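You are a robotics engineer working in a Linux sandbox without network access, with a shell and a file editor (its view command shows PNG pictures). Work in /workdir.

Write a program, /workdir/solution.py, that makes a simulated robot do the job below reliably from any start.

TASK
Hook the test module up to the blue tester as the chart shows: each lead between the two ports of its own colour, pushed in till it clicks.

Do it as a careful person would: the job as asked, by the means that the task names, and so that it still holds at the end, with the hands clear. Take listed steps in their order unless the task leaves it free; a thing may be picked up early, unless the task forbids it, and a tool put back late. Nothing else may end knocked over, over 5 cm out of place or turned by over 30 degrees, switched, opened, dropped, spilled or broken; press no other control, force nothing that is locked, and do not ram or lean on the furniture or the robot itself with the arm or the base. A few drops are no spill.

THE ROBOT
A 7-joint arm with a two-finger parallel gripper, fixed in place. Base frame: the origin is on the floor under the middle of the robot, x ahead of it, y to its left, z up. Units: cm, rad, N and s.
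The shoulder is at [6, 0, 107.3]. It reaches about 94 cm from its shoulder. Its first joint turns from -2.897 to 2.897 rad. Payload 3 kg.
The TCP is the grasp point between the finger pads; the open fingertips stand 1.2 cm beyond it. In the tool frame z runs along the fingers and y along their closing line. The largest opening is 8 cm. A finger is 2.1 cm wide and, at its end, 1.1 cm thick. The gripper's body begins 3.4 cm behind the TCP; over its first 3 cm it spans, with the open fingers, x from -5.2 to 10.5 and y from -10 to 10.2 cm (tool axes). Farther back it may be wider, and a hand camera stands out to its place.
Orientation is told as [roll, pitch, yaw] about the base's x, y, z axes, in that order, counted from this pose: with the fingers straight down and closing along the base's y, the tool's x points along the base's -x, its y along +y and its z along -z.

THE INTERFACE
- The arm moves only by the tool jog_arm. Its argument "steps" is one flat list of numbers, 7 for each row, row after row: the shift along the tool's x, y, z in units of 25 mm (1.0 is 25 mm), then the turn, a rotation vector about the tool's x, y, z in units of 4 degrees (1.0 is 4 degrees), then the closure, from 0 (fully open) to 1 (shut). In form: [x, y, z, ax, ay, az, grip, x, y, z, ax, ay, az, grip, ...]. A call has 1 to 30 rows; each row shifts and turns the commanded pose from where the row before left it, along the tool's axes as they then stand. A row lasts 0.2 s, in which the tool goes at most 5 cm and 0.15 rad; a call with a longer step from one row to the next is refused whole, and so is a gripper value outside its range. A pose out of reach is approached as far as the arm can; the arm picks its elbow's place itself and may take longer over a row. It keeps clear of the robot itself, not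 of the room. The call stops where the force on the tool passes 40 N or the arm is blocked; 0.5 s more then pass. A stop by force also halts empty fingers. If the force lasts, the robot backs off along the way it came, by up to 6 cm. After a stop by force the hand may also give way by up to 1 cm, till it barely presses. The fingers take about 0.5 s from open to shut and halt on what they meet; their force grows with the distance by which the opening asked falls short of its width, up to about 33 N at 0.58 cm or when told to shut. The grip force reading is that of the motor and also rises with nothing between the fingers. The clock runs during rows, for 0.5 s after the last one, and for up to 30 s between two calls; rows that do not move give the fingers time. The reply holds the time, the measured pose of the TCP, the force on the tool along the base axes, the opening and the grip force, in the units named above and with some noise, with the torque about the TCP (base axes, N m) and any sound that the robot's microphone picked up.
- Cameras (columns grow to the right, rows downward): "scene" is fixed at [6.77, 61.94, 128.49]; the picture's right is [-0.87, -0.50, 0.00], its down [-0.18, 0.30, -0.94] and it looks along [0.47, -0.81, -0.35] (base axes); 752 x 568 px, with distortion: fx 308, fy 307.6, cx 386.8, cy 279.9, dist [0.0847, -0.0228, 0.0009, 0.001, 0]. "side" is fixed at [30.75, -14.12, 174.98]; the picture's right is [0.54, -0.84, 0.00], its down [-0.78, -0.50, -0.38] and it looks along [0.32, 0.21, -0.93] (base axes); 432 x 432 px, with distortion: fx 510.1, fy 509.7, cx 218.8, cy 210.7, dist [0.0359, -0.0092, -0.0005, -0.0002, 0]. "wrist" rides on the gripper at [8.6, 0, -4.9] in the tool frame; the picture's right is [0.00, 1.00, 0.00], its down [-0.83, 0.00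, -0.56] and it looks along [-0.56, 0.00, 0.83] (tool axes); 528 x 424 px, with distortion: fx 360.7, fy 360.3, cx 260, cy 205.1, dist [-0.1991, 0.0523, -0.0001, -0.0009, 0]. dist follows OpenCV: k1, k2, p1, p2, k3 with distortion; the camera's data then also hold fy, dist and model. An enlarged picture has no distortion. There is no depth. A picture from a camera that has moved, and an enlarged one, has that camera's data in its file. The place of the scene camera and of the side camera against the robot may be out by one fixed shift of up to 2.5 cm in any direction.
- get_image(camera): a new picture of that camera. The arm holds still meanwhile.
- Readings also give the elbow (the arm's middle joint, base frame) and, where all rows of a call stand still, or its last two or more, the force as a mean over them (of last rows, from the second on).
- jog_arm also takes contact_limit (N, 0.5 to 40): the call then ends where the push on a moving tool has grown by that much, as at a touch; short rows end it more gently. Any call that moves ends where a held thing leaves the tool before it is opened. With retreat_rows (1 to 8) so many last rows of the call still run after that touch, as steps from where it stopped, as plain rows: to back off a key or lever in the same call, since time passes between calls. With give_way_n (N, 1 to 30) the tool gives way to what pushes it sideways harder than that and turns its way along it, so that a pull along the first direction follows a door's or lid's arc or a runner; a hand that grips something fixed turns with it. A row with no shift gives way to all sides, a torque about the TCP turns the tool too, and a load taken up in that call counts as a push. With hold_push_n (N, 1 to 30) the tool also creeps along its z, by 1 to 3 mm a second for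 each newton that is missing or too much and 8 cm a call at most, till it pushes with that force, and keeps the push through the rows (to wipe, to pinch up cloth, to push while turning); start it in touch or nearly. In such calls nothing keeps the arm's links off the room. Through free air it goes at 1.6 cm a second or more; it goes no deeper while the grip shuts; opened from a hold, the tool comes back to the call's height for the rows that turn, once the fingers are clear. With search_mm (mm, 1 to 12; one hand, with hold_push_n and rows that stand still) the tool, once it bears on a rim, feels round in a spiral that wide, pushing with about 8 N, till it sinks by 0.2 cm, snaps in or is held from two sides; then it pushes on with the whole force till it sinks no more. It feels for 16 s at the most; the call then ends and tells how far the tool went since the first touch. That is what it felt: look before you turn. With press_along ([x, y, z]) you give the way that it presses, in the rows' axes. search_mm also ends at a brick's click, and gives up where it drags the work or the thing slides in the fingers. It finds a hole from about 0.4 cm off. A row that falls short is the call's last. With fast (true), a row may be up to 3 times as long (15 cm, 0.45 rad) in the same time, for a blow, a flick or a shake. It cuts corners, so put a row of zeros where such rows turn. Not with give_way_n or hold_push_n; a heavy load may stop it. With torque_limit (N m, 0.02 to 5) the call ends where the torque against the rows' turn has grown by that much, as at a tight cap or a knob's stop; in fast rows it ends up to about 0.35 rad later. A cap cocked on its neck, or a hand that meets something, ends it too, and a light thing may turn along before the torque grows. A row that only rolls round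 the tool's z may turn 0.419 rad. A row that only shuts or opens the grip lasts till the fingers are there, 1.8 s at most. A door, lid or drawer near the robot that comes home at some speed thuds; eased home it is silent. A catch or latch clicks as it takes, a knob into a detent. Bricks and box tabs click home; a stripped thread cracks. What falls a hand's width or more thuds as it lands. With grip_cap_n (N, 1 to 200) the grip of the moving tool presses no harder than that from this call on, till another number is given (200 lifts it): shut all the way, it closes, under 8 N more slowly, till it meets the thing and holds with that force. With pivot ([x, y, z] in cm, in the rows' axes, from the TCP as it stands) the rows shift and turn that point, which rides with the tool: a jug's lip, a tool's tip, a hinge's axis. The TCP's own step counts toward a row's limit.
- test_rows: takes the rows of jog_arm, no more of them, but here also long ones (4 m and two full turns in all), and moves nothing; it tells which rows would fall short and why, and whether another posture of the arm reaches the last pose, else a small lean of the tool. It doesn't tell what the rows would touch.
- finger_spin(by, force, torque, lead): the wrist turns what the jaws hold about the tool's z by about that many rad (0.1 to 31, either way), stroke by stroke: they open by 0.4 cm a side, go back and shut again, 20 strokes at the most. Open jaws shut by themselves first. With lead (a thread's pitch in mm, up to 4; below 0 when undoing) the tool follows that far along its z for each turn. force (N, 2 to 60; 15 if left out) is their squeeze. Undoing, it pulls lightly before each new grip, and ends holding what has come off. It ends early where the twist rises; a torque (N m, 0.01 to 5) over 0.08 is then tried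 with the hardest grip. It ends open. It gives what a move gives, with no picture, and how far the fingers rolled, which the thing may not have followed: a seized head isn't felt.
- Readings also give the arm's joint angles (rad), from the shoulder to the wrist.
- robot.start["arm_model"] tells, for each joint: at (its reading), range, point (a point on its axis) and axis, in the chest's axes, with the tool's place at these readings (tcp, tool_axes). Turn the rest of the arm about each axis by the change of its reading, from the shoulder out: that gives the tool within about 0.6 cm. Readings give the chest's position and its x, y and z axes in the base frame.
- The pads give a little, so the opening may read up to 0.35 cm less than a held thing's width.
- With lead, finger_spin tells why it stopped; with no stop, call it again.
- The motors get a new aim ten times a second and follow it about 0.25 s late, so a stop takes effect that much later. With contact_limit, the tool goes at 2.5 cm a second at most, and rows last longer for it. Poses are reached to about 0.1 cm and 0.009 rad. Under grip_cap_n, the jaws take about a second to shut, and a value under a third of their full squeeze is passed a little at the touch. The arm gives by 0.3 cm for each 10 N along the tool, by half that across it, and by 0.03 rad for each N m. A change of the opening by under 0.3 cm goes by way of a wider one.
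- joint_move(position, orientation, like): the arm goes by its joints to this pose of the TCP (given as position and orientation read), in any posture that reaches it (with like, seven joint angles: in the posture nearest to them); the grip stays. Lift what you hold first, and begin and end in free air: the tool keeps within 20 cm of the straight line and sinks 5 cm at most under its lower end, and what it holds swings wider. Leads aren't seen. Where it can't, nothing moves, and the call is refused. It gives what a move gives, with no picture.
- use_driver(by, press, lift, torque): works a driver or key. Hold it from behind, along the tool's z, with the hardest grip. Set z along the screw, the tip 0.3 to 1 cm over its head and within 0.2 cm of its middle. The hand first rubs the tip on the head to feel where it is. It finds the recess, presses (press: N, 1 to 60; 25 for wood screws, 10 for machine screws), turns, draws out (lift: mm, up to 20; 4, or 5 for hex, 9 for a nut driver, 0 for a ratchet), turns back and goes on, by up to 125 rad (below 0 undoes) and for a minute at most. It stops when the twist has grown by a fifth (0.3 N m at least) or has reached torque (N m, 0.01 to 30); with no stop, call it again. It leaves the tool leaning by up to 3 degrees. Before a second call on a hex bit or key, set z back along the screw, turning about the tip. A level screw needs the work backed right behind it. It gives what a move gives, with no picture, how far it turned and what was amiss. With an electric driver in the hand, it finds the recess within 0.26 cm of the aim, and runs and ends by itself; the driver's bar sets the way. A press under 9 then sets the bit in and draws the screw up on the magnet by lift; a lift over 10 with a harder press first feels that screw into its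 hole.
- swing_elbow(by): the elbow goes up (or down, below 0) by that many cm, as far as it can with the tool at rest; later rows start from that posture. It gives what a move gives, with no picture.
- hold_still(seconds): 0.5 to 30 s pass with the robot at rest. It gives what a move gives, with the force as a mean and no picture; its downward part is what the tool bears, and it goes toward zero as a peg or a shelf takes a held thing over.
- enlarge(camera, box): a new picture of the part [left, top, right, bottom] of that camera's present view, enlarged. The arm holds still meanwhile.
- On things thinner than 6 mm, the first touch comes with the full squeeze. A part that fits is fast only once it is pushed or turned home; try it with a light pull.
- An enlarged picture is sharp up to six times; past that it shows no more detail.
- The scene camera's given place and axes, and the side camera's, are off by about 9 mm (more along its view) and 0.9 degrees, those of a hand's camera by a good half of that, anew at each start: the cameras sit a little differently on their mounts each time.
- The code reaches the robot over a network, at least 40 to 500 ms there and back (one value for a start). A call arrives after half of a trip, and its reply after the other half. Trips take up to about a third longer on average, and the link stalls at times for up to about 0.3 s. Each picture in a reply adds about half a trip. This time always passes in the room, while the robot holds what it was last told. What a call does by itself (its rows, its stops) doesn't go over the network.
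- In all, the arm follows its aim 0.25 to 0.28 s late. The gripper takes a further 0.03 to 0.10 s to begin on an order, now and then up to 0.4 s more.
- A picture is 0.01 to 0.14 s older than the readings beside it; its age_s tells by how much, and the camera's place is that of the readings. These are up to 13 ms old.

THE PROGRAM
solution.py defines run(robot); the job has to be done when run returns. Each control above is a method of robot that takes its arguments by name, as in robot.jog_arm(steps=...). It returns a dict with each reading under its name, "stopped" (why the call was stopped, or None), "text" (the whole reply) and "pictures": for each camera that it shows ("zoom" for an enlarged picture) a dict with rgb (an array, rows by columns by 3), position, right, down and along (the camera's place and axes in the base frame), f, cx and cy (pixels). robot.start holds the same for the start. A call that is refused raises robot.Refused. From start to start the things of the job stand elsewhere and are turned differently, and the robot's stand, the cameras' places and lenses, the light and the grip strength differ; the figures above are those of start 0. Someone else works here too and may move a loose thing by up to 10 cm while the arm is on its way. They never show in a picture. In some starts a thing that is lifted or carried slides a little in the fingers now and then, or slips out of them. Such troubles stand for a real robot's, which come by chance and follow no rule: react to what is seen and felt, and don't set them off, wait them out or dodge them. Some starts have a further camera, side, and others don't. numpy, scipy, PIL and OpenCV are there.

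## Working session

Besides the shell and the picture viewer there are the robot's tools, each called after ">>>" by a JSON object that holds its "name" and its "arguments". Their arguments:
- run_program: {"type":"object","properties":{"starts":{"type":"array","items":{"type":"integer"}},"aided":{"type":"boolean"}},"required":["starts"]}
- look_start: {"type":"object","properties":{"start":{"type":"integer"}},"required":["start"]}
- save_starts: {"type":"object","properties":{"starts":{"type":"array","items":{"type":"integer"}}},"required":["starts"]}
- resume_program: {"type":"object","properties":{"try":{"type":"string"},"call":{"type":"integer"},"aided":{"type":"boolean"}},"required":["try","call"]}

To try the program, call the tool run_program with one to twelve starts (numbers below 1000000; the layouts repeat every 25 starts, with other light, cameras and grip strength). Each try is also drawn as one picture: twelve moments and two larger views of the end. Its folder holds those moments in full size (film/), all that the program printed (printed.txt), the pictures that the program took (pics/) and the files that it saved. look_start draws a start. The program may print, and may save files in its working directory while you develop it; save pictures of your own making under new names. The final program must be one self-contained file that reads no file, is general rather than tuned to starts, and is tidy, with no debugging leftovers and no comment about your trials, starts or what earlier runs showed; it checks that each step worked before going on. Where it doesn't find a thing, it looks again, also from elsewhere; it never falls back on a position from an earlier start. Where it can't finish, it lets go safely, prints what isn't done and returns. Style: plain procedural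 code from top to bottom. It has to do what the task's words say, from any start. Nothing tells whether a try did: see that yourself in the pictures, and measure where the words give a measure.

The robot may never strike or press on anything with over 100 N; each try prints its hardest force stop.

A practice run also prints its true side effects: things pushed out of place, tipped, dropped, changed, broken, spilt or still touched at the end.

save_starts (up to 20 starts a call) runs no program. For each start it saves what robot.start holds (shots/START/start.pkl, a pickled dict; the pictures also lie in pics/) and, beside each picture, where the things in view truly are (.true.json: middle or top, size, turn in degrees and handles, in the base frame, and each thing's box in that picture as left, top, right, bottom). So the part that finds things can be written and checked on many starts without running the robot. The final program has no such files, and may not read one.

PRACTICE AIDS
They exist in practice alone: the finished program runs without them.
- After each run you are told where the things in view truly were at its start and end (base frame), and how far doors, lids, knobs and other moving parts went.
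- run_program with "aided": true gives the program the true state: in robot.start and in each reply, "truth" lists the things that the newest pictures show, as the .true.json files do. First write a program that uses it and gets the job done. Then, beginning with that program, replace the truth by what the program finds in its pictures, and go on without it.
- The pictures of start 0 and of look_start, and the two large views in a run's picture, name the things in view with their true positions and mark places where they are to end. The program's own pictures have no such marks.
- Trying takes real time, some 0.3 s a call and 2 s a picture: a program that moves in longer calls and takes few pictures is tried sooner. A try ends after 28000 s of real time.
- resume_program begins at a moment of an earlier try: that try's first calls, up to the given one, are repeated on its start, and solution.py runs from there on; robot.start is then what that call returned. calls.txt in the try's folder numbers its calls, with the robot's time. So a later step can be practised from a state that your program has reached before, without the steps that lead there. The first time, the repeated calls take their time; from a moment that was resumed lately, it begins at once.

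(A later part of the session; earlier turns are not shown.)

```bash
mkdir -p /workdir/dev; cd /workdir; cat > dev/base.py <<'E'
import pickle, time
import numpy as np, cv2
from scipy.spatial.transform import Rotation as Rot
DOWN = np.diag([-1.0, 1.0, -1.0])
S = {}
def note(r):
    S['r']=r; S['p']=np.array(r['position'],float)
    S['R']=Rot.from_euler('xyz',r['orientation']).as_matrix()@DOWN
    return r
def ori(yaw,tilt):
    return Rot.from_euler('ZY',[yaw,-tilt],degrees=True).as_matrix()@DOWN
def rows_to(p0,R0,p,R,grip,step=4.0,turn=0.13):
    rv=Rot.from_matrix(R0.T@R).as_rotvec()
    n=max(1,int(np.ceil(max(np.linalg.norm(p-p0)/step,np.linalg.norm(rv)/turn))))
    out=[]
    for i in range(n):
        Ri=R0@Rot.from_rotvec(rv*i/n).as_matrix()
        out.append(list(Ri.T@(p-p0)/n/2.5)+list(np.degrees(rv)/n/4)+[grip])
    return out
def go(robot,p,R,grip=0.0,step=4.0,**kw):
    rows=rows_to(S['p'],S['R'],np.array(p,float),R,grip,step)
    for i in range(0,len(rows),30):
        r=note(robot.jog_arm(steps=[float(v) for w in rows[i:i+30] for v in w],**kw))
        if r['stopped']: break
    return r
def save(name,obj): pickle.dump(obj,open(name+'.pkl','wb'))
E
cat dev/base.py > solution.py; cat >> solution.py <<'E'
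def run(robot):
    note(robot.start)
    t=time.time()
    r=go(robot,[52,5,100],ori(0,15)); print(r['text'],list(r['pictures']),list(r),time.time()-t)
    r=robot.get_image(camera='wrist'); print(r['text'],list(r['pictures']),time.time()-t)
    r=go(robot,[60,20,84],ori(0,25)); print(r['text'])
    r=robot.get_image(camera='wrist')
    r=robot.enlarge(camera='wrist',box=[132,100,396,312]); print(r['text'],{k:(v if k!='rgb' else v.shape) for k,v in r['pictures']['zoom'].items()})
    r=go(robot,[60,-12,84],ori(-10,25)); print(r['text'])
    r=robot.get_image(camera='wrist')
    r=robot.enlarge(camera='wrist',box=[220,170,308,240]); print(r['text'],{k:(v if k!='rgb' else v.shape) for k,v in r['pictures']['zoom'].items()})
    r=go(robot,[45.2,29.6,82],ori(90,20)); print(r['text'])
    r=robot.get_image(camera='wrist')
    r=go(robot,[35,45,105],ori(-60,0),1.0); print(r['text'])
    r=robot.get_image(camera='scene')
    r=robot.get_image(camera='wrist')
    r=go(robot,[30,25,110],ori(30,0),1.0); print(r['text'])
    r=robot.get_image(camera='scene')
E
```

```text
(no output)
```

>>> {"name": "run_program", "arguments": {"starts": [0]}}

```text
start 0: the program ran to its end; ended at 23 s after 15 calls; force stops 0; side effects: none; picture: runs/003_start0/film.png
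truly, at the start (base frame, cm): red lead middle [48.0, 0.0, 74.4]; red plug middle [45.2, 29.6, 75.0], turned -180.0 degrees; red plug middle [50.9, -29.7, 75.0], turned -178.0 degrees; black lead middle [50.9, 8.0, 74.4]; black plug middle [49.6, 37.8, 75.0], turned 177.0 degrees; black plug middle [52.2, -21.8, 75.0], turned 178.0 degrees; yellow lead middle [57.3, 5.9, 74.3]; yellow plug middle [57.3, 35.4, 74.8], turned 2.0 degrees; yellow plug middle [57.4, -23.6, 74.8], turned 2.0 degrees; blue lead middle [64.4, 13.6, 74.3]; blue plug middle [64.8, 43.1, 74.8], turned 1.0 degrees; blue plug middle [64.1, -15.9, 74.8], turned 1.0 degrees
truly, at the end (base frame, cm): red lead middle [48.0, 0.0, 74.4]; red plug middle [45.2, 29.6, 75.0], turned -180.0 degrees; red plug middle [50.9, -29.7, 75.0], turned -178.0 degrees; black lead middle [50.9, 8.0, 74.4]; black plug middle [49.6, 37.8, 75.0], turned 177.0 degrees; black plug middle [52.2, -21.8, 75.0], turned 178.0 degrees; yellow lead middle [57.3, 5.9, 74.3]; yellow plug middle [57.3, 35.4, 74.8], turned 2.0 degrees; yellow plug middle [57.4, -23.6, 74.8], turned 2.0 degrees; blue lead middle [64.4, 13.6, 74.3]; blue plug middle [64.8, 43.1, 74.8], turned 1.0 degrees; blue plug middle [64.1, -15.9, 74.8], turned 1.0 degrees
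 11.23, 132.69]
joints allow a turn about the tool's z of: [2.618, -5.061]
chest position: [0.0, -0.01, 107.31]
chest axes: [[1.0, 0.0, 0.0], [0.0, 1.0, 0.0001], [0.0, -0.0001, 1.0]]
1.91 times; it has an f, cx and cy of its own {'position': array([50.26, 19.83, 84.87]), 'right': array([0.0031, 1.    , 0.0025]), 'down': array([ 0.508 , -0.0037,  0.8614]), 'along': array([ 0.8614, -0.0014, -0.508 ]), 'f': 687.8, 'cx': 255.1, 'cy': 210.5, 'age_s': 0.023, 'rgb': (425, 528, 3)}
time: 8.0
position: [60.13, -12.0, 84.07]
orientation: [-0.004, -0.436, -0.169]
wrist_force: [-0.7, -0.2, 0.3]
moment: [0.0, -0.01, 0.0]
opening: 7.99
grasp_force: 0.0
joint angles: [-0.325, 0.401, -0.023, 2.405, -0.686, -0.124, 0.527]
elbow: [24.79, -6.8, 133.51]
joints allow a turn about the tool's z of: [3.142, -4.712]
chest position: [0.0, -0.0, 107.31]
chest axes: [[1.0, -0.0001, 0.0], [0.0001, 1.0, 0.0], [0.0, 0.0, 1.0]]
5.97 times; it has an f, cx and cy of its own {'position': array([ 50.44, -10.3 ,  84.8 ]), 'right': array([ 0.1708,  0.9853, -0.0021]), 'down': array([ 0.5043, -0.0856,  0.8593]), 'along': array([ 0.8465, -0.1478, -0.5115]), 'f': 2155.1, 'cx': 239.7, 'cy': 213.0, 'age_s': 0.036, 'rgb': (425, 528, 3)}
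time: 12.4
position: [45.09, 29.67, 82.19]
orientation: [-0.002, -0.347, 1.571]
wrist_force: [0.5, -0.7, 0.8]
moment: [-0.02, 0.02, 0.01]
opening: 7.99
grasp_force: 0.1
joint angles: [-0.613, 0.717, 0.998, 2.45, -1.005, 0.295, -0.37]
elbow: [29.82, -8.2, 128.22]
joints allow a turn about the tool's z of: [3.84, -3.491]
chest position: [0.01, -0.01, 107.31]
chest axes: [[1.0, 0.0, -0.0001], [0.0, 1.0, 0.0001], [0.0001, -0.0001, 1.0]]
time: 17.8
position: [35.1, 45.01, 105.1]
orientation: [0.002, 0.01, -1.053]
wrist_force: [0.5, -0.3, 0.4]
moment: [0.02, -0.03, 0.0]
opening: 0.0
grasp_force: 25.7
joint angles: [-0.918, 0.049, 1.923, 2.145, -0.045, 1.009, 2.08]
elbow: [11.27, 6.05, 138.99]
joints allow a turn about the tool's z of: [0.0, -6.283]
chest position: [0.0, -0.0, 107.31]
chest axes: [[1.0, 0.0, 0.0], [0.0, 1.0, 0.0], [0.0, 0.0, 1.0]]
time: 22.0
position: [30.16, 24.87, 109.97]
orientation: [0.0, 0.002, 0.529]
wrist_force: [0.5, 0.1, 0.4]
moment: [0.03, 0.07, 0.0]
opening: 0.0
grasp_force: 25.4
joint angles: [-1.257, 1.061, 2.306, 2.553, -0.707, 1.491, 0.929]
elbow: [19.36, -21.89, 127.49]
joints allow a turn about the tool's z of: [1.571, -4.887]
chest position: [0.0, -0.01, 107.31]
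chest axes: [[1.0, 0.0, -0.0001], [0.0, 1.0, 0.0001], [0.0001, -0.0001, 1.0]]
```

```bash
cd /workdir/runs/003_start0; ls -R . | head -60; head -c 1800 printed.txt; cat calls.txt
```

```text
.:
calls.txt
film
film.png
pics
printed.txt
solution.py

./film:
00_0s.png
01_6s.png
02_6s.png
03_13s.png
04_13s.png
05_18s.png
06_18s.png
07_18s.png
08_18s.png
09_22s.png
10_22s.png
11_23s.png

./pics:
000_scene.json
000_scene.png
000_side.json
000_side.png
000_wrist.json
000_wrist.png
002_wrist.json
002_wrist.png
004_wrist.json
004_wrist.png
005_zoom.json
005_zoom.png
008_wrist.json
008_wrist.png
009_zoom.json
009_zoom.png
012_wrist.json
012_wrist.png
015_scene.json
015_scene.png
016_wrist.json
016_wrist.png
018_scene.json
018_scene.png
time: 2.3
position: [52.05, 5.06, 99.84]
orientation: [0.0, -0.257, 0.003]
wrist_force: [-0.2, 0.2, 0.3]
moment: [0.04, -0.02, -0.03]
opening: 7.99
grasp_force: 0.2
joint angles: [0.403, -0.257, -0.305, 2.63, -0.206, 0.511, 0.262]
elbow: [6.5, -2.26, 140.14]
joints allow a turn about the tool's z of: [1.92, -4.538]
chest position: [-0.01, -0.0, 107.31]
chest axes: [[1.0, 0.0, 0.0001], [0.0, 1.0, 0.0], [-0.0001, 0.0, 1.0]] [] ['stopped', 'text', 'time', 'position', 'orientation', 'wrist_force', 'moment', 'opening', 'grasp_force', 'joint angles', 'elbow', "joints allow a turn about the tool's z of", 'chest position', 'chest axes', 'pictures'] 1.0813734531402588
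taken ['wrist'] 2.6675913333892822
time: 4.7
position: [60.12, 19.8, 84.15]
orientation: [0.0, -0.44, -0.005]
wrist_force: [0.6, -0.7, 0.3]
moment: [0.04, 0.01, 0.05]
opening: 7.99
grasp_force: 0.1
joint angles: [0.712, 0.447, -0.41, 2.342, -0.524, -0.03, 0.906]
elbow: [23.63, 11.23, 132.69]
joints allow a turn about the tool's z of: [2.618, -5.061]
chest position: [0.0, -0.01, 107.31]
chest axes: [[1.0, 0.0, 0.0], [0.0, 1.0, 0.0001], [0.0, -0.0001, 1.0]]
1.91 times; it has an f, cx and cy of its own {'position': array([50.26, 19.83, 84.87]), 'right': array([0.0031, 1.    , 0.0025]), 'down': array([ 0.508 , -0.0037,  0.8614]), 'along': array([ 0.8614, -0.0014, -0.508 ]), 'f': 687.8, 'cx': 255.1, 'cy': 210.5, 'age_s': 0.023, 'rgb': (425, 528, 3)}
time: 8.0
position: [60.13, -12.0, 84.07]
orientation: [-0.004, -0.436, -0.169]
wrist_force: [-0.7, -0.2, 0.3]
moment: [0.0, -0.01, 0.0]
opening: 7.99
grasp_force: 0.0
joint angles: [-0.325, 0.401, -0.023, 2.405, -0.686, -0.124, 0.527]
elbow: [24.79, -6.8, 133.51]
joints allow a turn about the tool's z of: [3.142, -4.712]
chest position: [0.0, -0.0, 107.31]
chest axes: [[1.1 2.3 s jog_arm
2 2.6 s get_image
3 4.7 s jog_arm
4 5.0 s get_image
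5 5.4 s enlarge
6 8.0 s jog_arm
7 8.2 s get_image
8 8.7 s enlarge
9 12.4 s jog_arm
10 12.6 s get_image
11 17.8 s jog_arm
12 18.1 s get_image
13 18.5 s get_image
14 22.0 s jog_arm
15 22.3 s get_image
```

View /workdir/runs/003_start0/film.png

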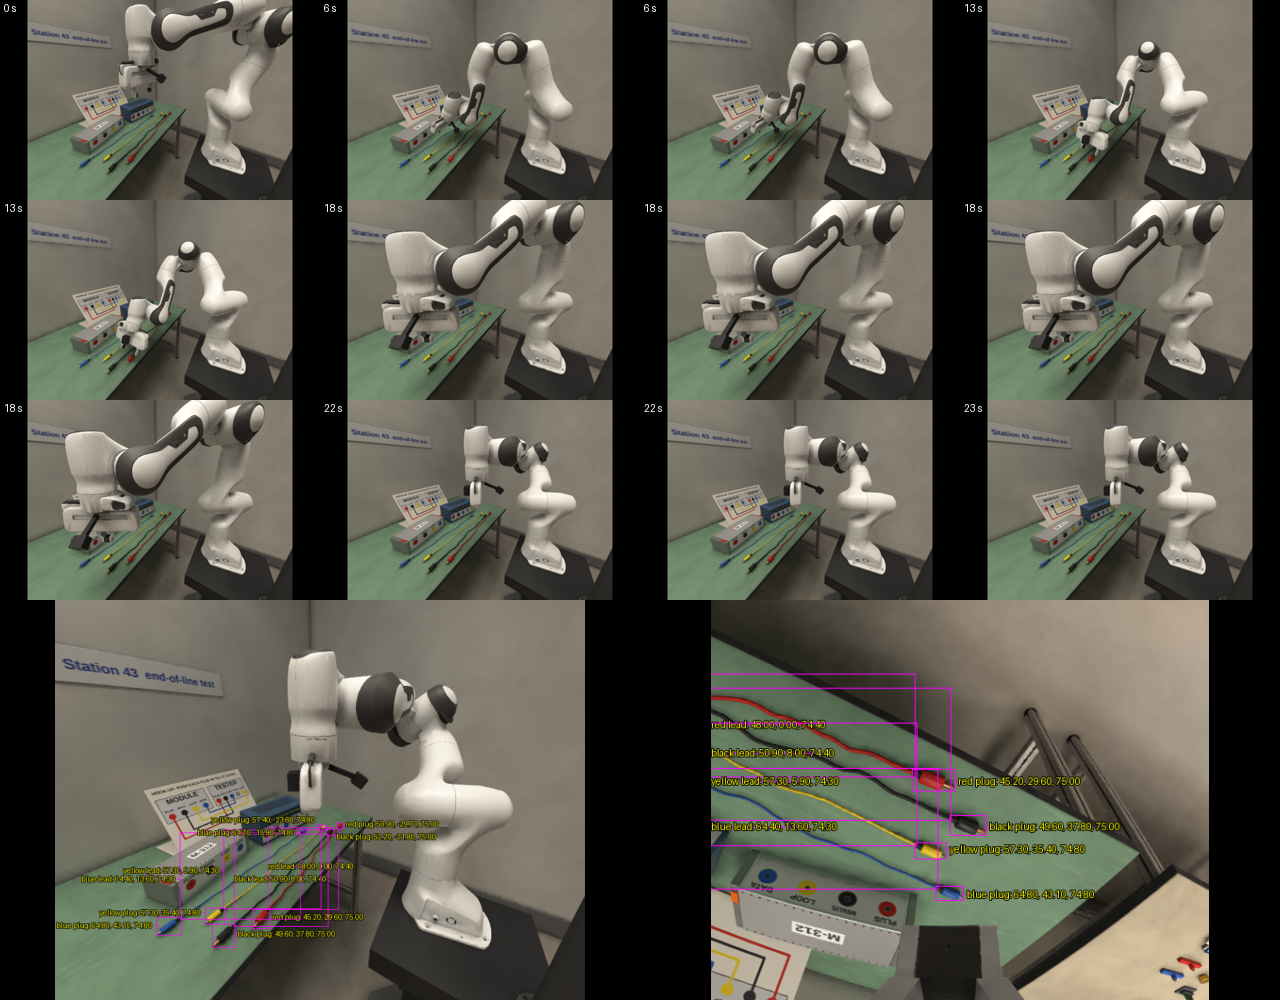

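```bash
cd /workdir; cat > dev/mont.py <<'E'
import sys,cv2,numpy as np
# mont.py out cols w files...
out,cols,w=sys.argv[1],int(sys.argv[2]),int(sys.argv[3])
ims=[]
for f in sys.argv[4:]:
    im=cv2.imread(f); h=int(w*0.8)
    s=min(w/im.shape[1],h/im.shape[0]); im=cv2.resize(im,None,fx=s,fy=s,interpolation=cv2.INTER_CUBIC if s>1 else cv2.INTER_AREA)
    c=np.zeros((h,w,3),np.uint8); c[:im.shape[0],:im.shape[1]]=im[:h,:w]
    p=f.split('/'); cv2.putText(c,(p[1] if len(p)>2 else '')+' '+p[-1],(5,15),0,0.45,(255,255,255),1); ims.append(c)
while len(ims)%cols: ims.append(np.zeros_like(ims[0]))
cv2.imwrite(out,np.vstack([np.hstack(ims[i:i+cols]) for i in range(0,len(ims),cols)]))
E
P=runs/003_start0/pics; python3 dev/mont.py /tmp/m.png 3 640 $P/002_wrist.png $P/004_wrist.png $P/005_zoom.png $P/008_wrist.png $P/009_zoom.png $P/012_wrist.png $P/015_scene.png $P/016_wrist.png $P/018_scene.png
```

```text
(no output)
```

View /tmp/m.png

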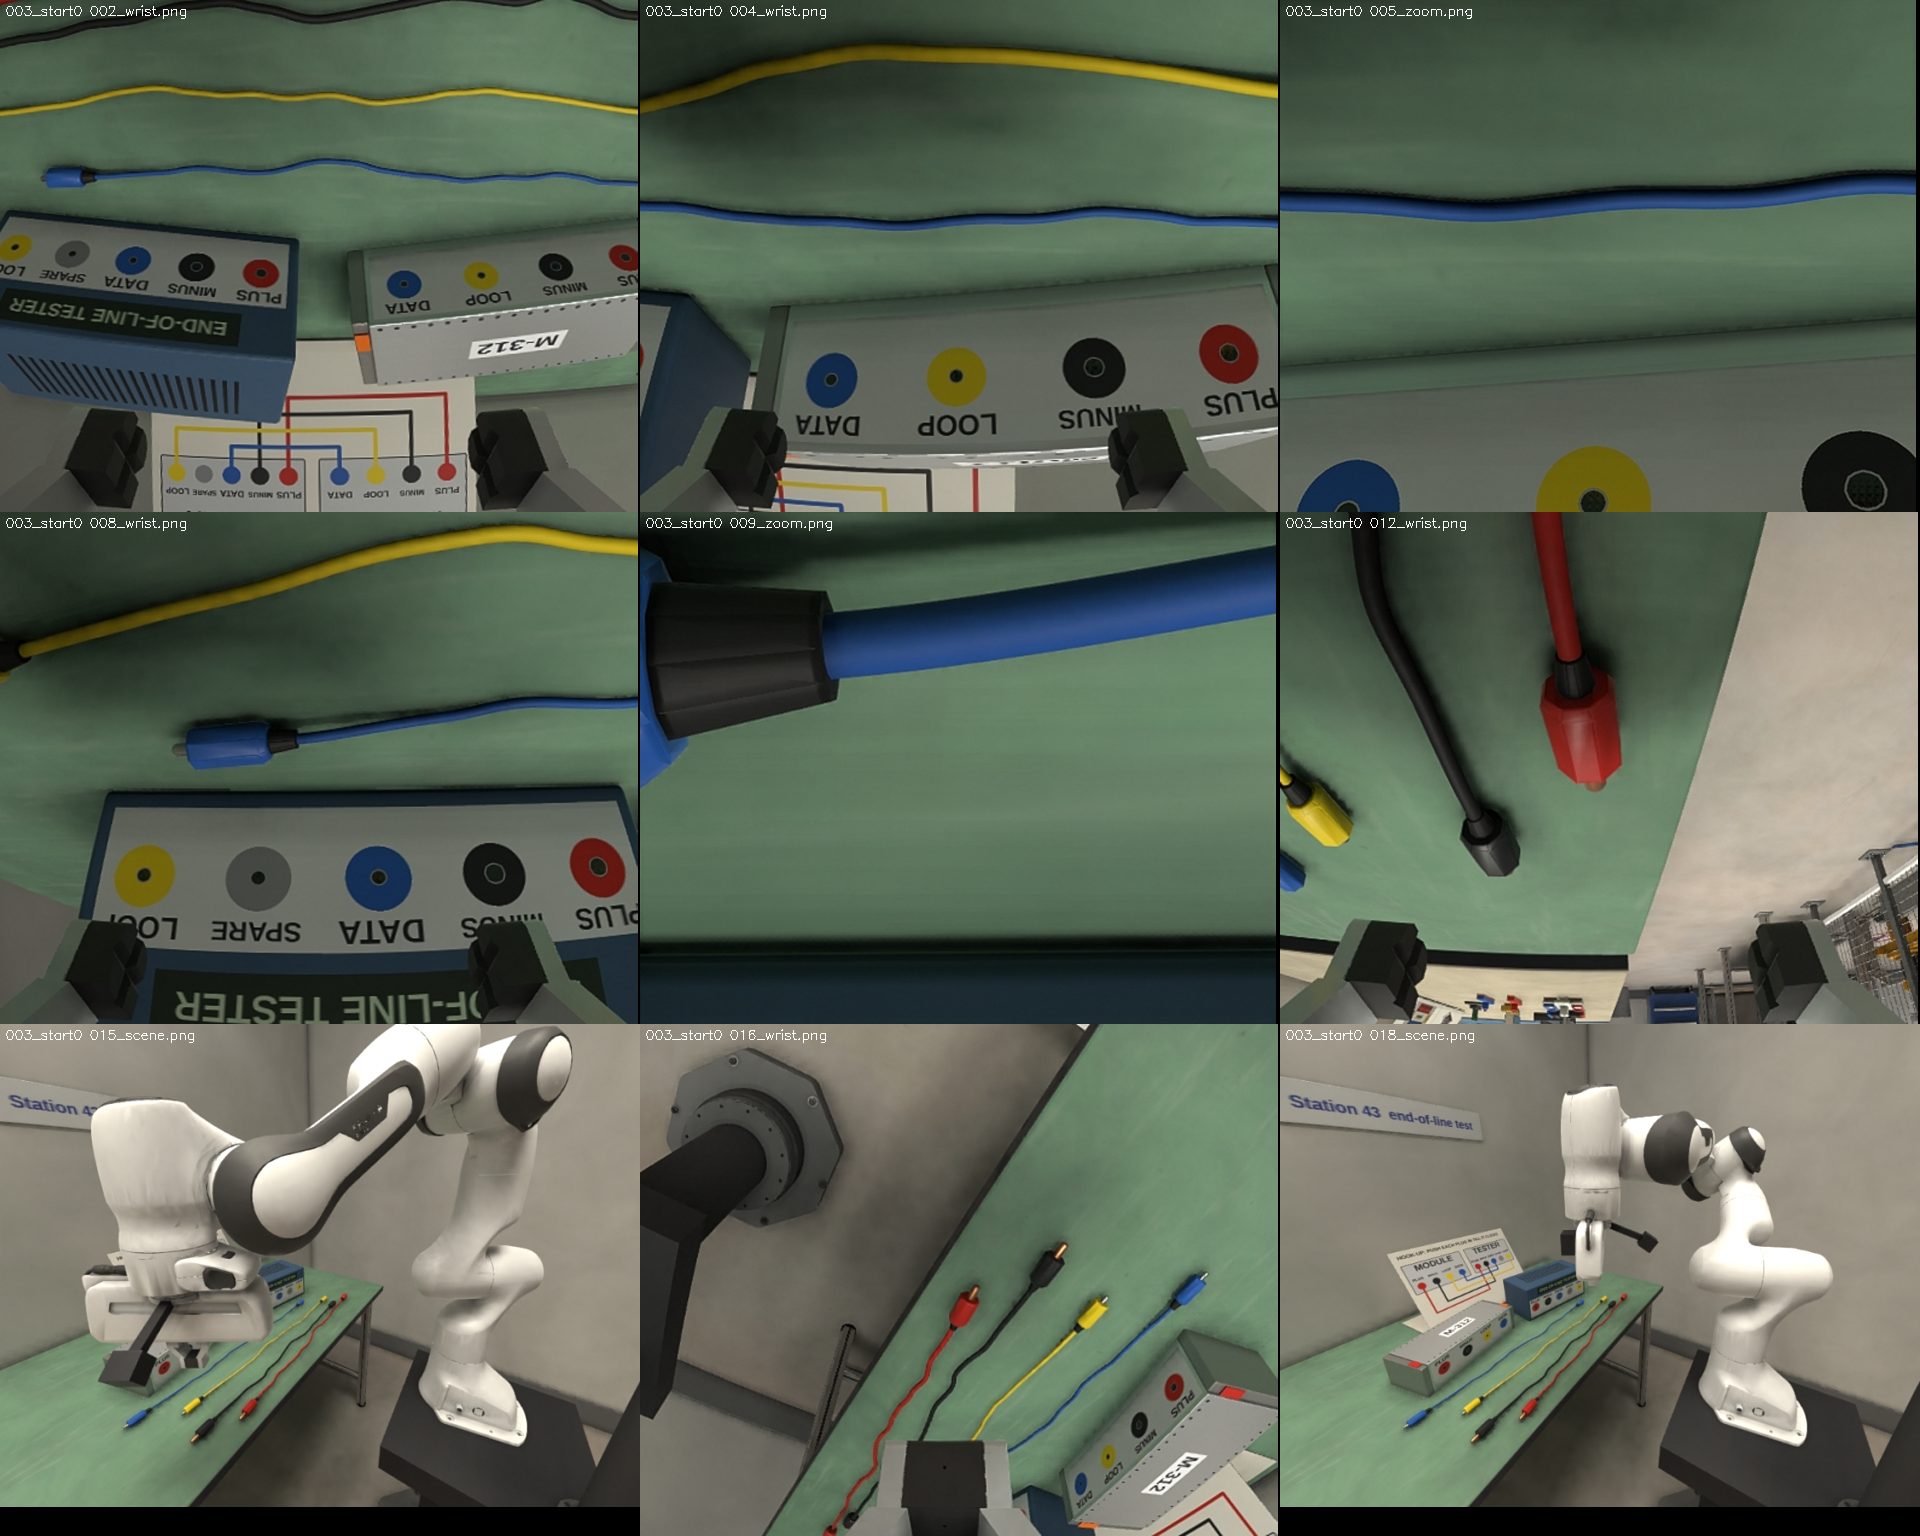

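```bash
cd /workdir; cat >> dev/base.py <<'E'
def proj(pic,P):
    P=np.atleast_2d(P)-pic['position']
    c=np.stack([P@pic['right'],P@pic['down'],P@pic['along']],1)
    K=np.array([[pic['f'],0,pic['cx']],[0,pic.get('fy',pic['f']),pic['cy']],[0,0,1]])
    return cv2.projectPoints(c,np.zeros(3),np.zeros(3),K,np.array(pic.get('dist',np.zeros(5)),float))[0][:,0]
def campic(cam='wrist'):
    w=dict(S['w0']); R=S['R']
    w['position']=S['p']+R@np.array([8.6,0,-4.9]); w['right']=R[:,1]; w['down']=R@np.array([-.827,0,-.562]); w['along']=R@np.array([-.562,0,.827])
    return w
def zoom(robot,P,half,pic=None,cam='wrist'):
    u,v=proj(pic or campic(),P)[0]
    return robot.enlarge(camera=cam,box=[int(u-half),int(v-half*.8),int(u+half),int(v+half*.8)])
E
cat dev/base.py > solution.py; cat >> solution.py <<'E'
def run(robot):
    note(robot.start); S['w0']=robot.start['pictures']['wrist']
    sc=robot.start['pictures']['scene']
    d=S['p']-sc['position']; 
    r=go(robot,S['p'],ori(np.degrees(np.arctan2(d[1],d[0]))+90,0),0.0)
    zoom(robot,S['p']+[0,0,4],90,sc,'scene')
    r=go(robot,S['p'],ori(np.degrees(np.arctan2(d[1],d[0]))+40,0),0.0)
    zoom(robot,S['p']+[0,0,4],90,sc,'scene')
    for P in ([45.2,29.6,75],[49.6,37.8,75],[57.3,35.4,74.8],[64.8,43.1,74.8]):
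        r=go(robot,np.array(P)+[7,0,13],ori(0,-15)); print(r['position'])
        zoom(robot,P,85)
    r=go(robot,[62,20,82],ori(0,30)); print(r['text'])
    r=robot.get_image(camera='wrist')
    for u in (140,260,380,490):
        robot.enlarge(camera='wrist',box=[max(0,u-70),220,min(527,u+70),340])
E
```

```text
(no output)
```

>>> {"name": "run_program", "arguments": {"starts": [0]}}

```text
start 0: the program ran to its end; ended at 19 s after 18 calls; force stops 0; side effects: none; picture: runs/004_start0/film.png
truly, at the start (base frame, cm): red lead middle [48.0, 0.0, 74.4]; red plug middle [45.2, 29.6, 75.0], turned -180.0 degrees; red plug middle [50.9, -29.7, 75.0], turned -178.0 degrees; black lead middle [50.9, 8.0, 74.4]; black plug middle [49.6, 37.8, 75.0], turned 177.0 degrees; black plug middle [52.2, -21.8, 75.0], turned 178.0 degrees; yellow lead middle [57.3, 5.9, 74.3]; yellow plug middle [57.3, 35.4, 74.8], turned 2.0 degrees; yellow plug middle [57.4, -23.6, 74.8], turned 2.0 degrees; blue lead middle [64.4, 13.6, 74.3]; blue plug middle [64.8, 43.1, 74.8], turned 1.0 degrees; blue plug middle [64.1, -15.9, 74.8], turned 1.0 degrees
truly, at the end (base frame, cm): red lead middle [48.0, 0.0, 74.4]; red plug middle [45.2, 29.6, 75.0], turned -180.0 degrees; red plug middle [50.9, -29.7, 75.0], turned -178.0 degrees; black lead middle [50.9, 8.0, 74.4]; black plug middle [49.6, 37.8, 75.0], turned 177.0 degrees; black plug middle [52.2, -21.8, 75.0], turned 178.0 degrees; yellow lead middle [57.3, 5.9, 74.3]; yellow plug middle [57.3, 35.4, 74.8], turned 2.0 degrees; yellow plug middle [57.4, -23.6, 74.8], turned 2.0 degrees; blue lead middle [64.4, 13.6, 74.3]; blue plug middle [64.8, 43.1, 74.8], turned 1.0 degrees; blue plug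 middle [64.1, -15.9, 74.8], turned 1.0 degrees; test module middle [78.2, 24.6, 78.4], turned -80.0 degrees; blue tester middle [77.7, -11.7, 80.5], turned -99.0 degrees; wiring chart middle [101.1, 4.8, 87.3], turned -88.0 degrees
[52.28, 29.62, 87.95]
[56.69, 37.93, 88.01]
[64.16, 35.26, 87.98]
[69.89, 41.14, 87.73]
time: 16.4
position: [61.86, 20.03, 82.11]
orientation: [0.0, -0.526, 0.002]
wrist_force: [0.0, 0.0, -0.3]
moment: [0.0, 0.0, -0.04]
opening: 7.99
grasp_force: 0.1
joint angles: [0.846, 0.581, -0.468, 2.327, -0.031, -0.183, 0.536]
elbow: [24.3, 14.99, 129.91]
joints allow a turn about the tool's z of: [2.793, -5.411]
chest position: [0.0, -0.0, 107.31]
chest axes: [[1.0, 0.0, 0.0], [0.0, 1.0, 0.0], [0.0, 0.0, 1.0]]
```

```bash
cd /workdir; P=$(ls -d runs/* | tail -1)/pics; python3 dev/mont.py /tmp/m.png 3 620 $(ls $P/*.png | grep -v 000_)
```

```text
(no output)
```

View /tmp/m.png

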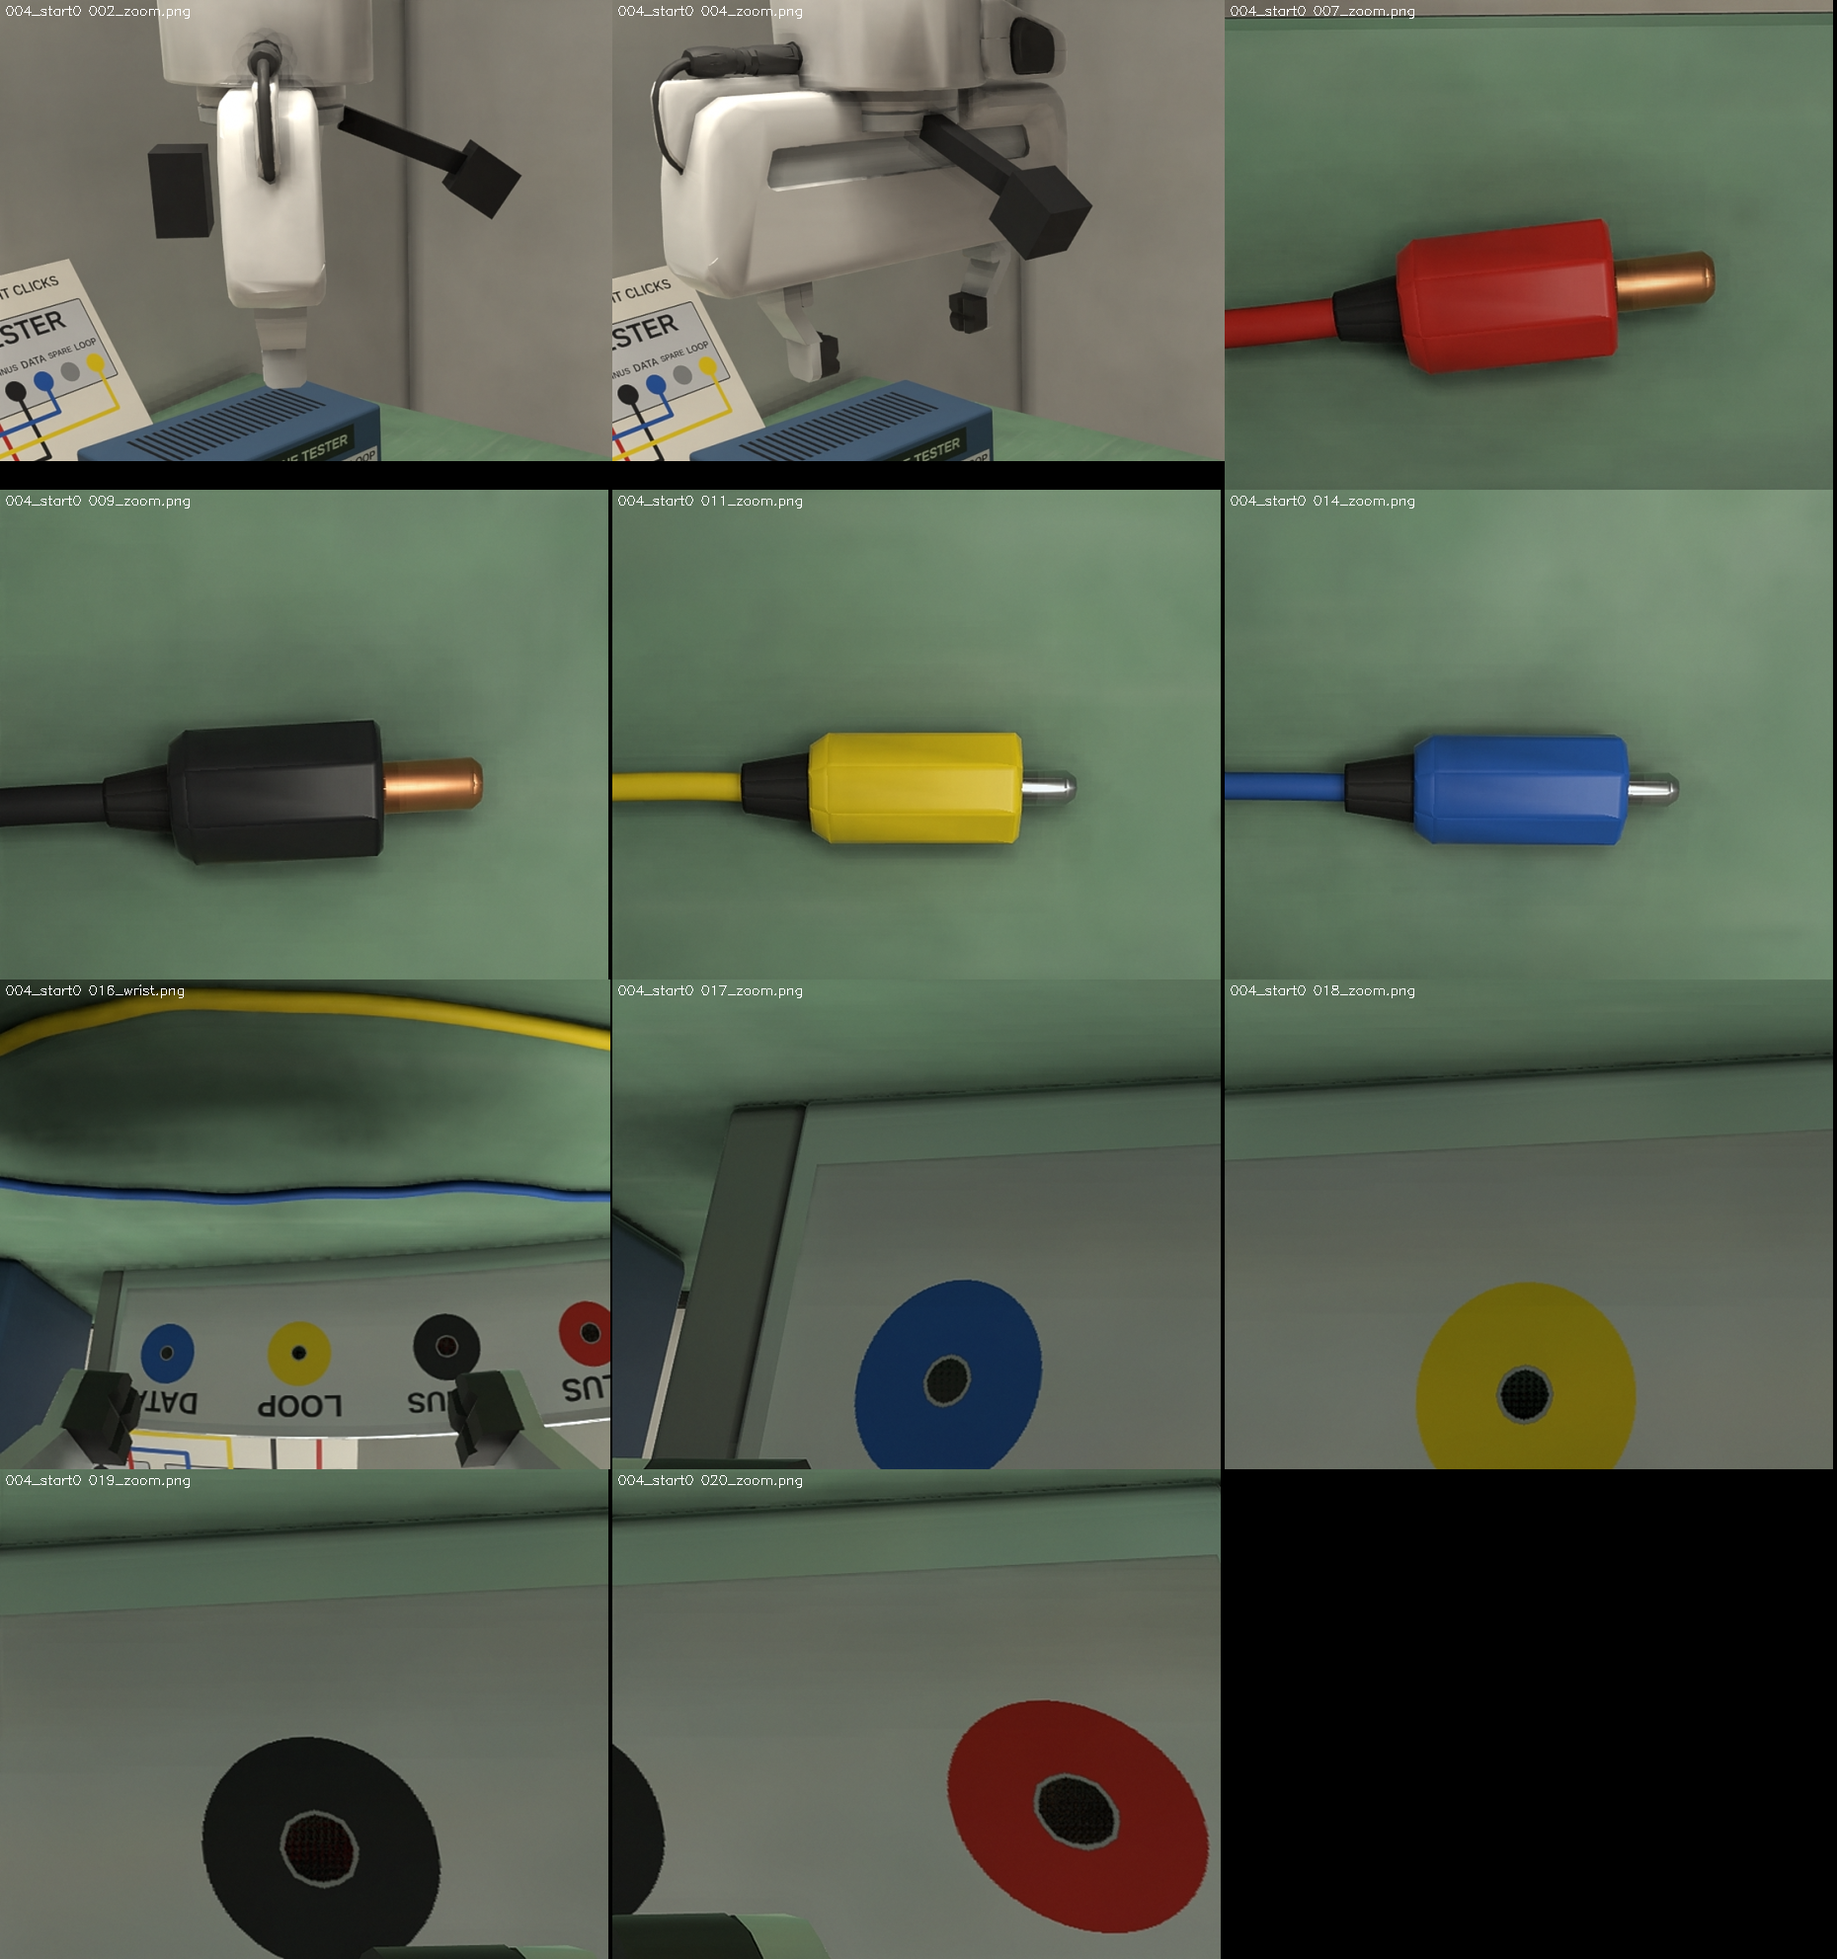

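```bash
cd /workdir; cat > dev/util.py <<'E'
import json,pickle,glob,cv2,numpy as np
def load(f):
    p=json.load(open(f[:-4]+'.json')); p={k:(np.array(v) if isinstance(v,list) else v) for k,v in p.items()}
    p['rgb']=cv2.imread(f)[:,:,::-1].copy(); return p
def start(i): return pickle.load(open(f'/workdir/shots/{i}/start.pkl','rb'))
E
cat > /tmp/a.py <<'E'
import sys; sys.path.insert(0,'dev')
from util import *; from base import *
from scipy import ndimage as ndi
from scipy.optimize import least_squares
def blobs(pic):
    hsv=cv2.cvtColor(pic['rgb'],cv2.COLOR_RGB2HSV).astype(int); h,s,v=hsv[...,0],hsv[...,1],hsv[...,2]
    M={'red':((h<10)|(h>170))&(s>120)&(v>40),'yellow':(h>18)&(h<35)&(s>130)&(v>50),'blue':(h>100)&(h<120)&(s>130)&(v>35),'black':(v<45)&(s<110)}
    out=[]
    for c,m in M.items():
        for k in cv2.findContours(m.astype(np.uint8),cv2.RETR_EXTERNAL,cv2.CHAIN_APPROX_NONE)[0]:
            a=cv2.contourArea(k)
            if a<80: continue
            e=cv2.fitEllipse(k); 
            if abs(a/(np.pi/4*e[1][0]*e[1][1])-1)<0.015 and e[1][0]/e[1][1]>.55: out.append((c,np.round(e[0],1),np.round(e[1],1)))
    return out
fs=['runs/003_start0/pics/000_wrist.png','runs/003_start0/pics/002_wrist.png','runs/003_start0/pics/004_wrist.png','runs/003_start0/pics/008_wrist.png','runs/003_start0/pics/016_wrist.png','runs/004_start0/pics/016_wrist.png']
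obs=[];pics=[load(f) for f in fs]
K=np.array([[360.7,0,260],[0,360.3,205.1],[0,0,1]])
for i,p in enumerate(pics):
    for c,uv,ax in blobs(p):
        x=cv2.undistortPoints(uv[None,None],K,p['dist'])[0,0]; d=p['right']*x[0]+p['down']*x[1]+p['along']
        P=p['position']+d*(78.3-p['position'][2])/d[2]
        print(i,c,uv,ax,P.round(1))
        if 66<P[0]<76: obs.append((i,(c,P[1]>6),uv,P))
keys=sorted({o[1] for o in obs})
def res(x):
    out=[]
    for i,k,uv,_ in obs:
        p=dict(pics[i]); A=np.stack([p['right'],p['down'],p['along']],1)
        p['position']=p['position']+A@x[:3]; A=A@Rot.from_rotvec(x[3:6]).as_matrix(); p['right'],p['down'],p['along']=A.T
        j=keys.index(k); out+=list(proj(p,x[6+3*j:9+3*j])[0]-uv)
    return np.r_[out,x[:3]*.3,x[3:6]*20]
x0=np.r_[np.zeros(6),np.concatenate([[o[3] for o in obs if o[1]==k][0] for k in keys])]
r=least_squares(res,x0); print(r.x[:6].round(4),r.fun.round(1))
for j,k in enumerate(keys): print(k,r.x[6+3*j:9+3*j].round(2))
E
python3 /tmp/a.py
```

```text
0 red [109.6 287.3] [12.2 17.1] [73.6  0.1 78.3]
0 red [307.2 281.5] [13.  17.9] [71.6 34.2 78.3]
0 yellow [223.  291.6] [12.2 17.3] [74.  20.1 78.3]
0 blue [183. 296.] [10.7 16.4] [75.3 13.  78.3]
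0 black [264.6 287. ] [12.2 17.4] [72.8 27.1 78.3]
0 black [ 78.8 282.5] [11.  16.9] [72.7 -5.5 78.3]
1 red [215.7 226.1] [22.2 28.6] [73.8  0.2 78.3]
1 yellow [398.1 228. ] [21.7 27.8] [74.2 20.7 78.3]
1 yellow [ 12.2 204.7] [18.8 27.8] [ 70.3 -22.8  78.3]
1 blue [334.3 235.4] [21.4 26.9] [75.5 13.5 78.3]
1 blue [109.9 215.4] [20.7 28.1] [ 72.  -11.3  78.3]
1 black [459.8 220.5] [20.2 27.6] [72.9 28.  78.3]
1 black [162.3 220.9] [22.2 28.8] [72.9 -5.6 78.3]
2 red [487.1 292.7] [44.3 51.1] [74.2 36.5 78.3]
2 yellow [261.7 311.7] [46.8 48.9] [77.1 19.9 78.3]
2 blue [158.3 314.6] [38.8 45.2] [78.5 11.7 78.3]
2 black [271.6 351.4] [15.5 16. ] [98.7 21.2 78.3]
2 black [253.5 351.9] [15.1 16.2] [99.1 18.9 78.3]
2 black [375.6 304.4] [48.2 50.9] [75.7 28.2 78.3]
3 red [494.4 294.2] [40.9 51.5] [76.6  2.5 78.3]
3 yellow [119.3 301. ] [46.1 53. ] [ 72.5 -24.1  78.3]
3 blue [313. 303.] [51.4 53.7] [ 74.5 -10.9  78.3]
3 black [408.8 299.7] [47.2 53.5] [75.5 -4.2 78.3]
4 red [442.  300.6] [14.  21.7] [71.6 32.9 78.3]
4 yellow [387.3 358.1] [10.3 18.6] [74.2 18.6 78.3]
4 black [413.  331.6] [11.8 20.1] [72.9 25.8 78.3]
5 yellow [258.6 323.5] [53.3 55.1] [81.4 19.9 78.3]
5 blue [144.6 323.5] [43.3 50.3] [83.  10.1 78.3]
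5 black [269.3 368.8] [17.1 17.8] [569.   32.9  78.3]
5 black [249.3 368.7] [16.7 17.8] [550.9   6.4  78.3]
[ 3.572e-01 -7.748e-01  2.311e-01  5.000e-04 -7.400e-03  2.100e-03] [-0.   0.  -0.  -0.  -0.1  0.1 -0.   0.1 -0.  -0.1 -0.2  0.1  0.  -0.
  0.  -0.   0.2 -0.   0.  -0.   0.1 -0.1 -0.1  0.   0.1 -0.1 -0.   0.
  0.1  0.  -0.1  0.  -0.   0.  -0.   0.   0.  -0.   0.  -0.   0.1  0.1
  0.1 -0.2  0.1  0.  -0.1  0. ]
('black', np.False_) [71.19 -5.04 78.59]
('black', np.True_) [71.26 26.99 78.6 ]
('blue', np.False_) [ 70.32 -10.56  78.6 ]
('blue', np.True_) [73.67 13.2  78.63]
('red', np.False_) [72.1   0.48 78.55]
('red', np.True_) [70.07 33.89 78.59]
('yellow', np.False_) [ 68.63 -21.59  78.59]
('yellow', np.True_) [72.45 20.09 78.61]
```

```bash
cd /workdir; cat dev/base.py > solution.py; cat >> solution.py <<'E'
def run(robot):
    note(robot.start); S['w0']=robot.start['pictures']['wrist']
    port=np.array([69.47,-16.07,78.6]); yaw=-8.93; n=np.array([np.cos(np.radians(yaw)),np.sin(np.radians(yaw)),0])
    go(robot,[58,-10,90],ori(yaw,10),1.0)
    for th in (10,25,30,35,40):
        go(robot,port-7*n+[0,0,.5],ori(yaw,th),1.0)
        r=go(robot,port+[0,0,.5],ori(yaw,th),1.0,step=0.25,contact_limit=2)
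        print('face',th,round((port-S['p'])@n,2),r['stopped'],r['wrist_force'],r['moment'])
        go(robot,port-7*n+[0,0,.5],ori(yaw,th),1.0)
    go(robot,[58,-30,84],ori(0,10),1.0)
    for g in (1.0,0.6):
      for th in (0,20,28,32,36,40):
        go(robot,[62,-38,79],ori(-20,th),g)
        r=go(robot,[62,-38,74],ori(-20,th),g,step=0.2,contact_limit=2)
        print('table',g,th,round(S['p'][2]-74,2),r['stopped'],r['wrist_force'],r['moment'])
        go(robot,[62,-38,79],ori(-20,th),g)
    print(r['text'])
E
```

```text
(no output)
```

>>> {"name": "run_program", "arguments": {"starts": [0]}}

```text
start 0: the program ran to its end; ended at 125 s after 53 calls; force stops 0; side effects: none; picture: runs/005_start0/film.png
truly, at the start (base frame, cm): red lead middle [48.0, 0.0, 74.4]; red plug middle [45.2, 29.6, 75.0], turned -180.0 degrees; red plug middle [50.9, -29.7, 75.0], turned -178.0 degrees; black lead middle [50.9, 8.0, 74.4]; black plug middle [49.6, 37.8, 75.0], turned 177.0 degrees; black plug middle [52.2, -21.8, 75.0], turned 178.0 degrees; yellow lead middle [57.3, 5.9, 74.3]; yellow plug middle [57.3, 35.4, 74.8], turned 2.0 degrees; yellow plug middle [57.4, -23.6, 74.8], turned 2.0 degrees; blue lead middle [64.4, 13.6, 74.3]; blue plug middle [64.8, 43.1, 74.8], turned 1.0 degrees; blue plug middle [64.1, -15.9, 74.8], turned 1.0 degrees
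truly, at the end (base frame, cm): red lead middle [48.0, 0.0, 74.4]; red plug middle [45.2, 29.7, 75.0], turned 178.0 degrees; red plug middle [50.9, -29.6, 75.0], turned -175.0 degrees; black lead middle [50.9, 8.0, 74.4]; black plug middle [49.6, 37.8, 75.0], turned 177.0 degrees; black plug middle [52.2, -21.8, 75.0], turned 178.0 degrees; yellow lead middle [57.3, 5.9, 74.3]; yellow plug middle [57.3, 35.4, 74.8], turned 2.0 degrees; yellow plug middle [57.4, -23.6, 74.8], turned 2.0 degrees; blue lead middle [64.4, 13.6, 74.3]; blue plug middle [64.8, 43.1, 74.8], turned 1.0 degrees; blue plug middle [64.1, -15.9, 74.8], turned 1.0 degrees; blue tester middle [77.7, -11.7, 80.5], turned -99.0 degrees
es on the row's line, as far along as the tool got [0.1, 0.8, 0.4] [-0.04, -0.03, 0.0]
table 1.0 32 1.58 stopped in row 20: the force on the tool changed by as much as was asked; the commanded pose now lies on the row's line, as far along as the tool got [0.6, -0.3, 0.3] [0.03, 0.02, 0.0]
table 1.0 36 1.63 stopped in row 18: the force on the tool changed by as much as was asked; the commanded pose now lies on the row's line, as far along as the tool got [-0.2, 0.4, -0.1] [0.01, -0.02, 0.04]
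table 1.0 40 2.35 stopped in row 16: the force on the tool changed by as much as was asked; the commanded pose now lies on the row's line, as far along as the tool got [0.2, 0.3, 0.5] [0.0, 0.01, -0.01]
table 0.6 0 1.21 stopped in row 22: the force on the tool changed by as much as was asked; the commanded pose now lies on the row's line, as far along as the tool got [0.1, -0.4, 0.6] [0.02, 0.0, -0.02]
table 0.6 20 1.49 stopped in row 21: the force on the tool changed by as much as was asked; the commanded pose now lies on the row's line, as far along as the tool got [-0.5, -0.2, 0.8] [0.0, 0.04, 0.01]
table 0.6 28 1.56 stopped in row 20: the force on the tool changed by as much as was asked; the commanded pose now lies on the row's line, as far along as the tool got [-0.7, 0.6, 0.8] [0.04, 0.01, 0.01]
table 0.6 32 1.58 stopped in row 21: the force on the tool changed by as much as was asked; the commanded pose now lies on the row's line, as far along as the tool got [0.0, -1.3, -0.2] [0.04, 0.02, 0.02]
table 0.6 36 1.63 stopped in row 19: the force on the tool changed by as much as was asked; the commanded pose now lies on the row's line, as far along as the tool got [0.7, 0.6, 0.1] [0.01, -0.04, -0.02]
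table 0.6 40 2.36 stopped in row 15: the force on the tool changed by as much as was asked; the commanded pose now lies on the row's line, as far along as the tool got [0.6, -0.7, 0.2] [-0.01, 0.04, 0.0]
time: 124.3
position: [62.24, -38.02, 76.36]
orientation: [0.002, -0.698, -0.349]
wrist_force: [0.6, -0.7, 0.2]
moment: [-0.01, 0.04, 0.0]
opening: 3.21
grasp_force: 0.0
joint angles: [-0.934, 0.904, 0.295, 1.986, -0.194, -0.368, -0.272]
elbow: [25.53, -22.7, 120.76]
joints allow a turn about the tool's z of: [3.84, -4.538]
chest position: [0.0, -0.0, 107.31]
chest axes: [[1.0, 0.0, 0.0], [0.0, 1.0, 0.0], [0.0, 0.0, 1.0]]
stopped in row 15: the force on the tool changed by as much as was asked; the commanded pose now lies on the row's line, as far along as the tool got
```

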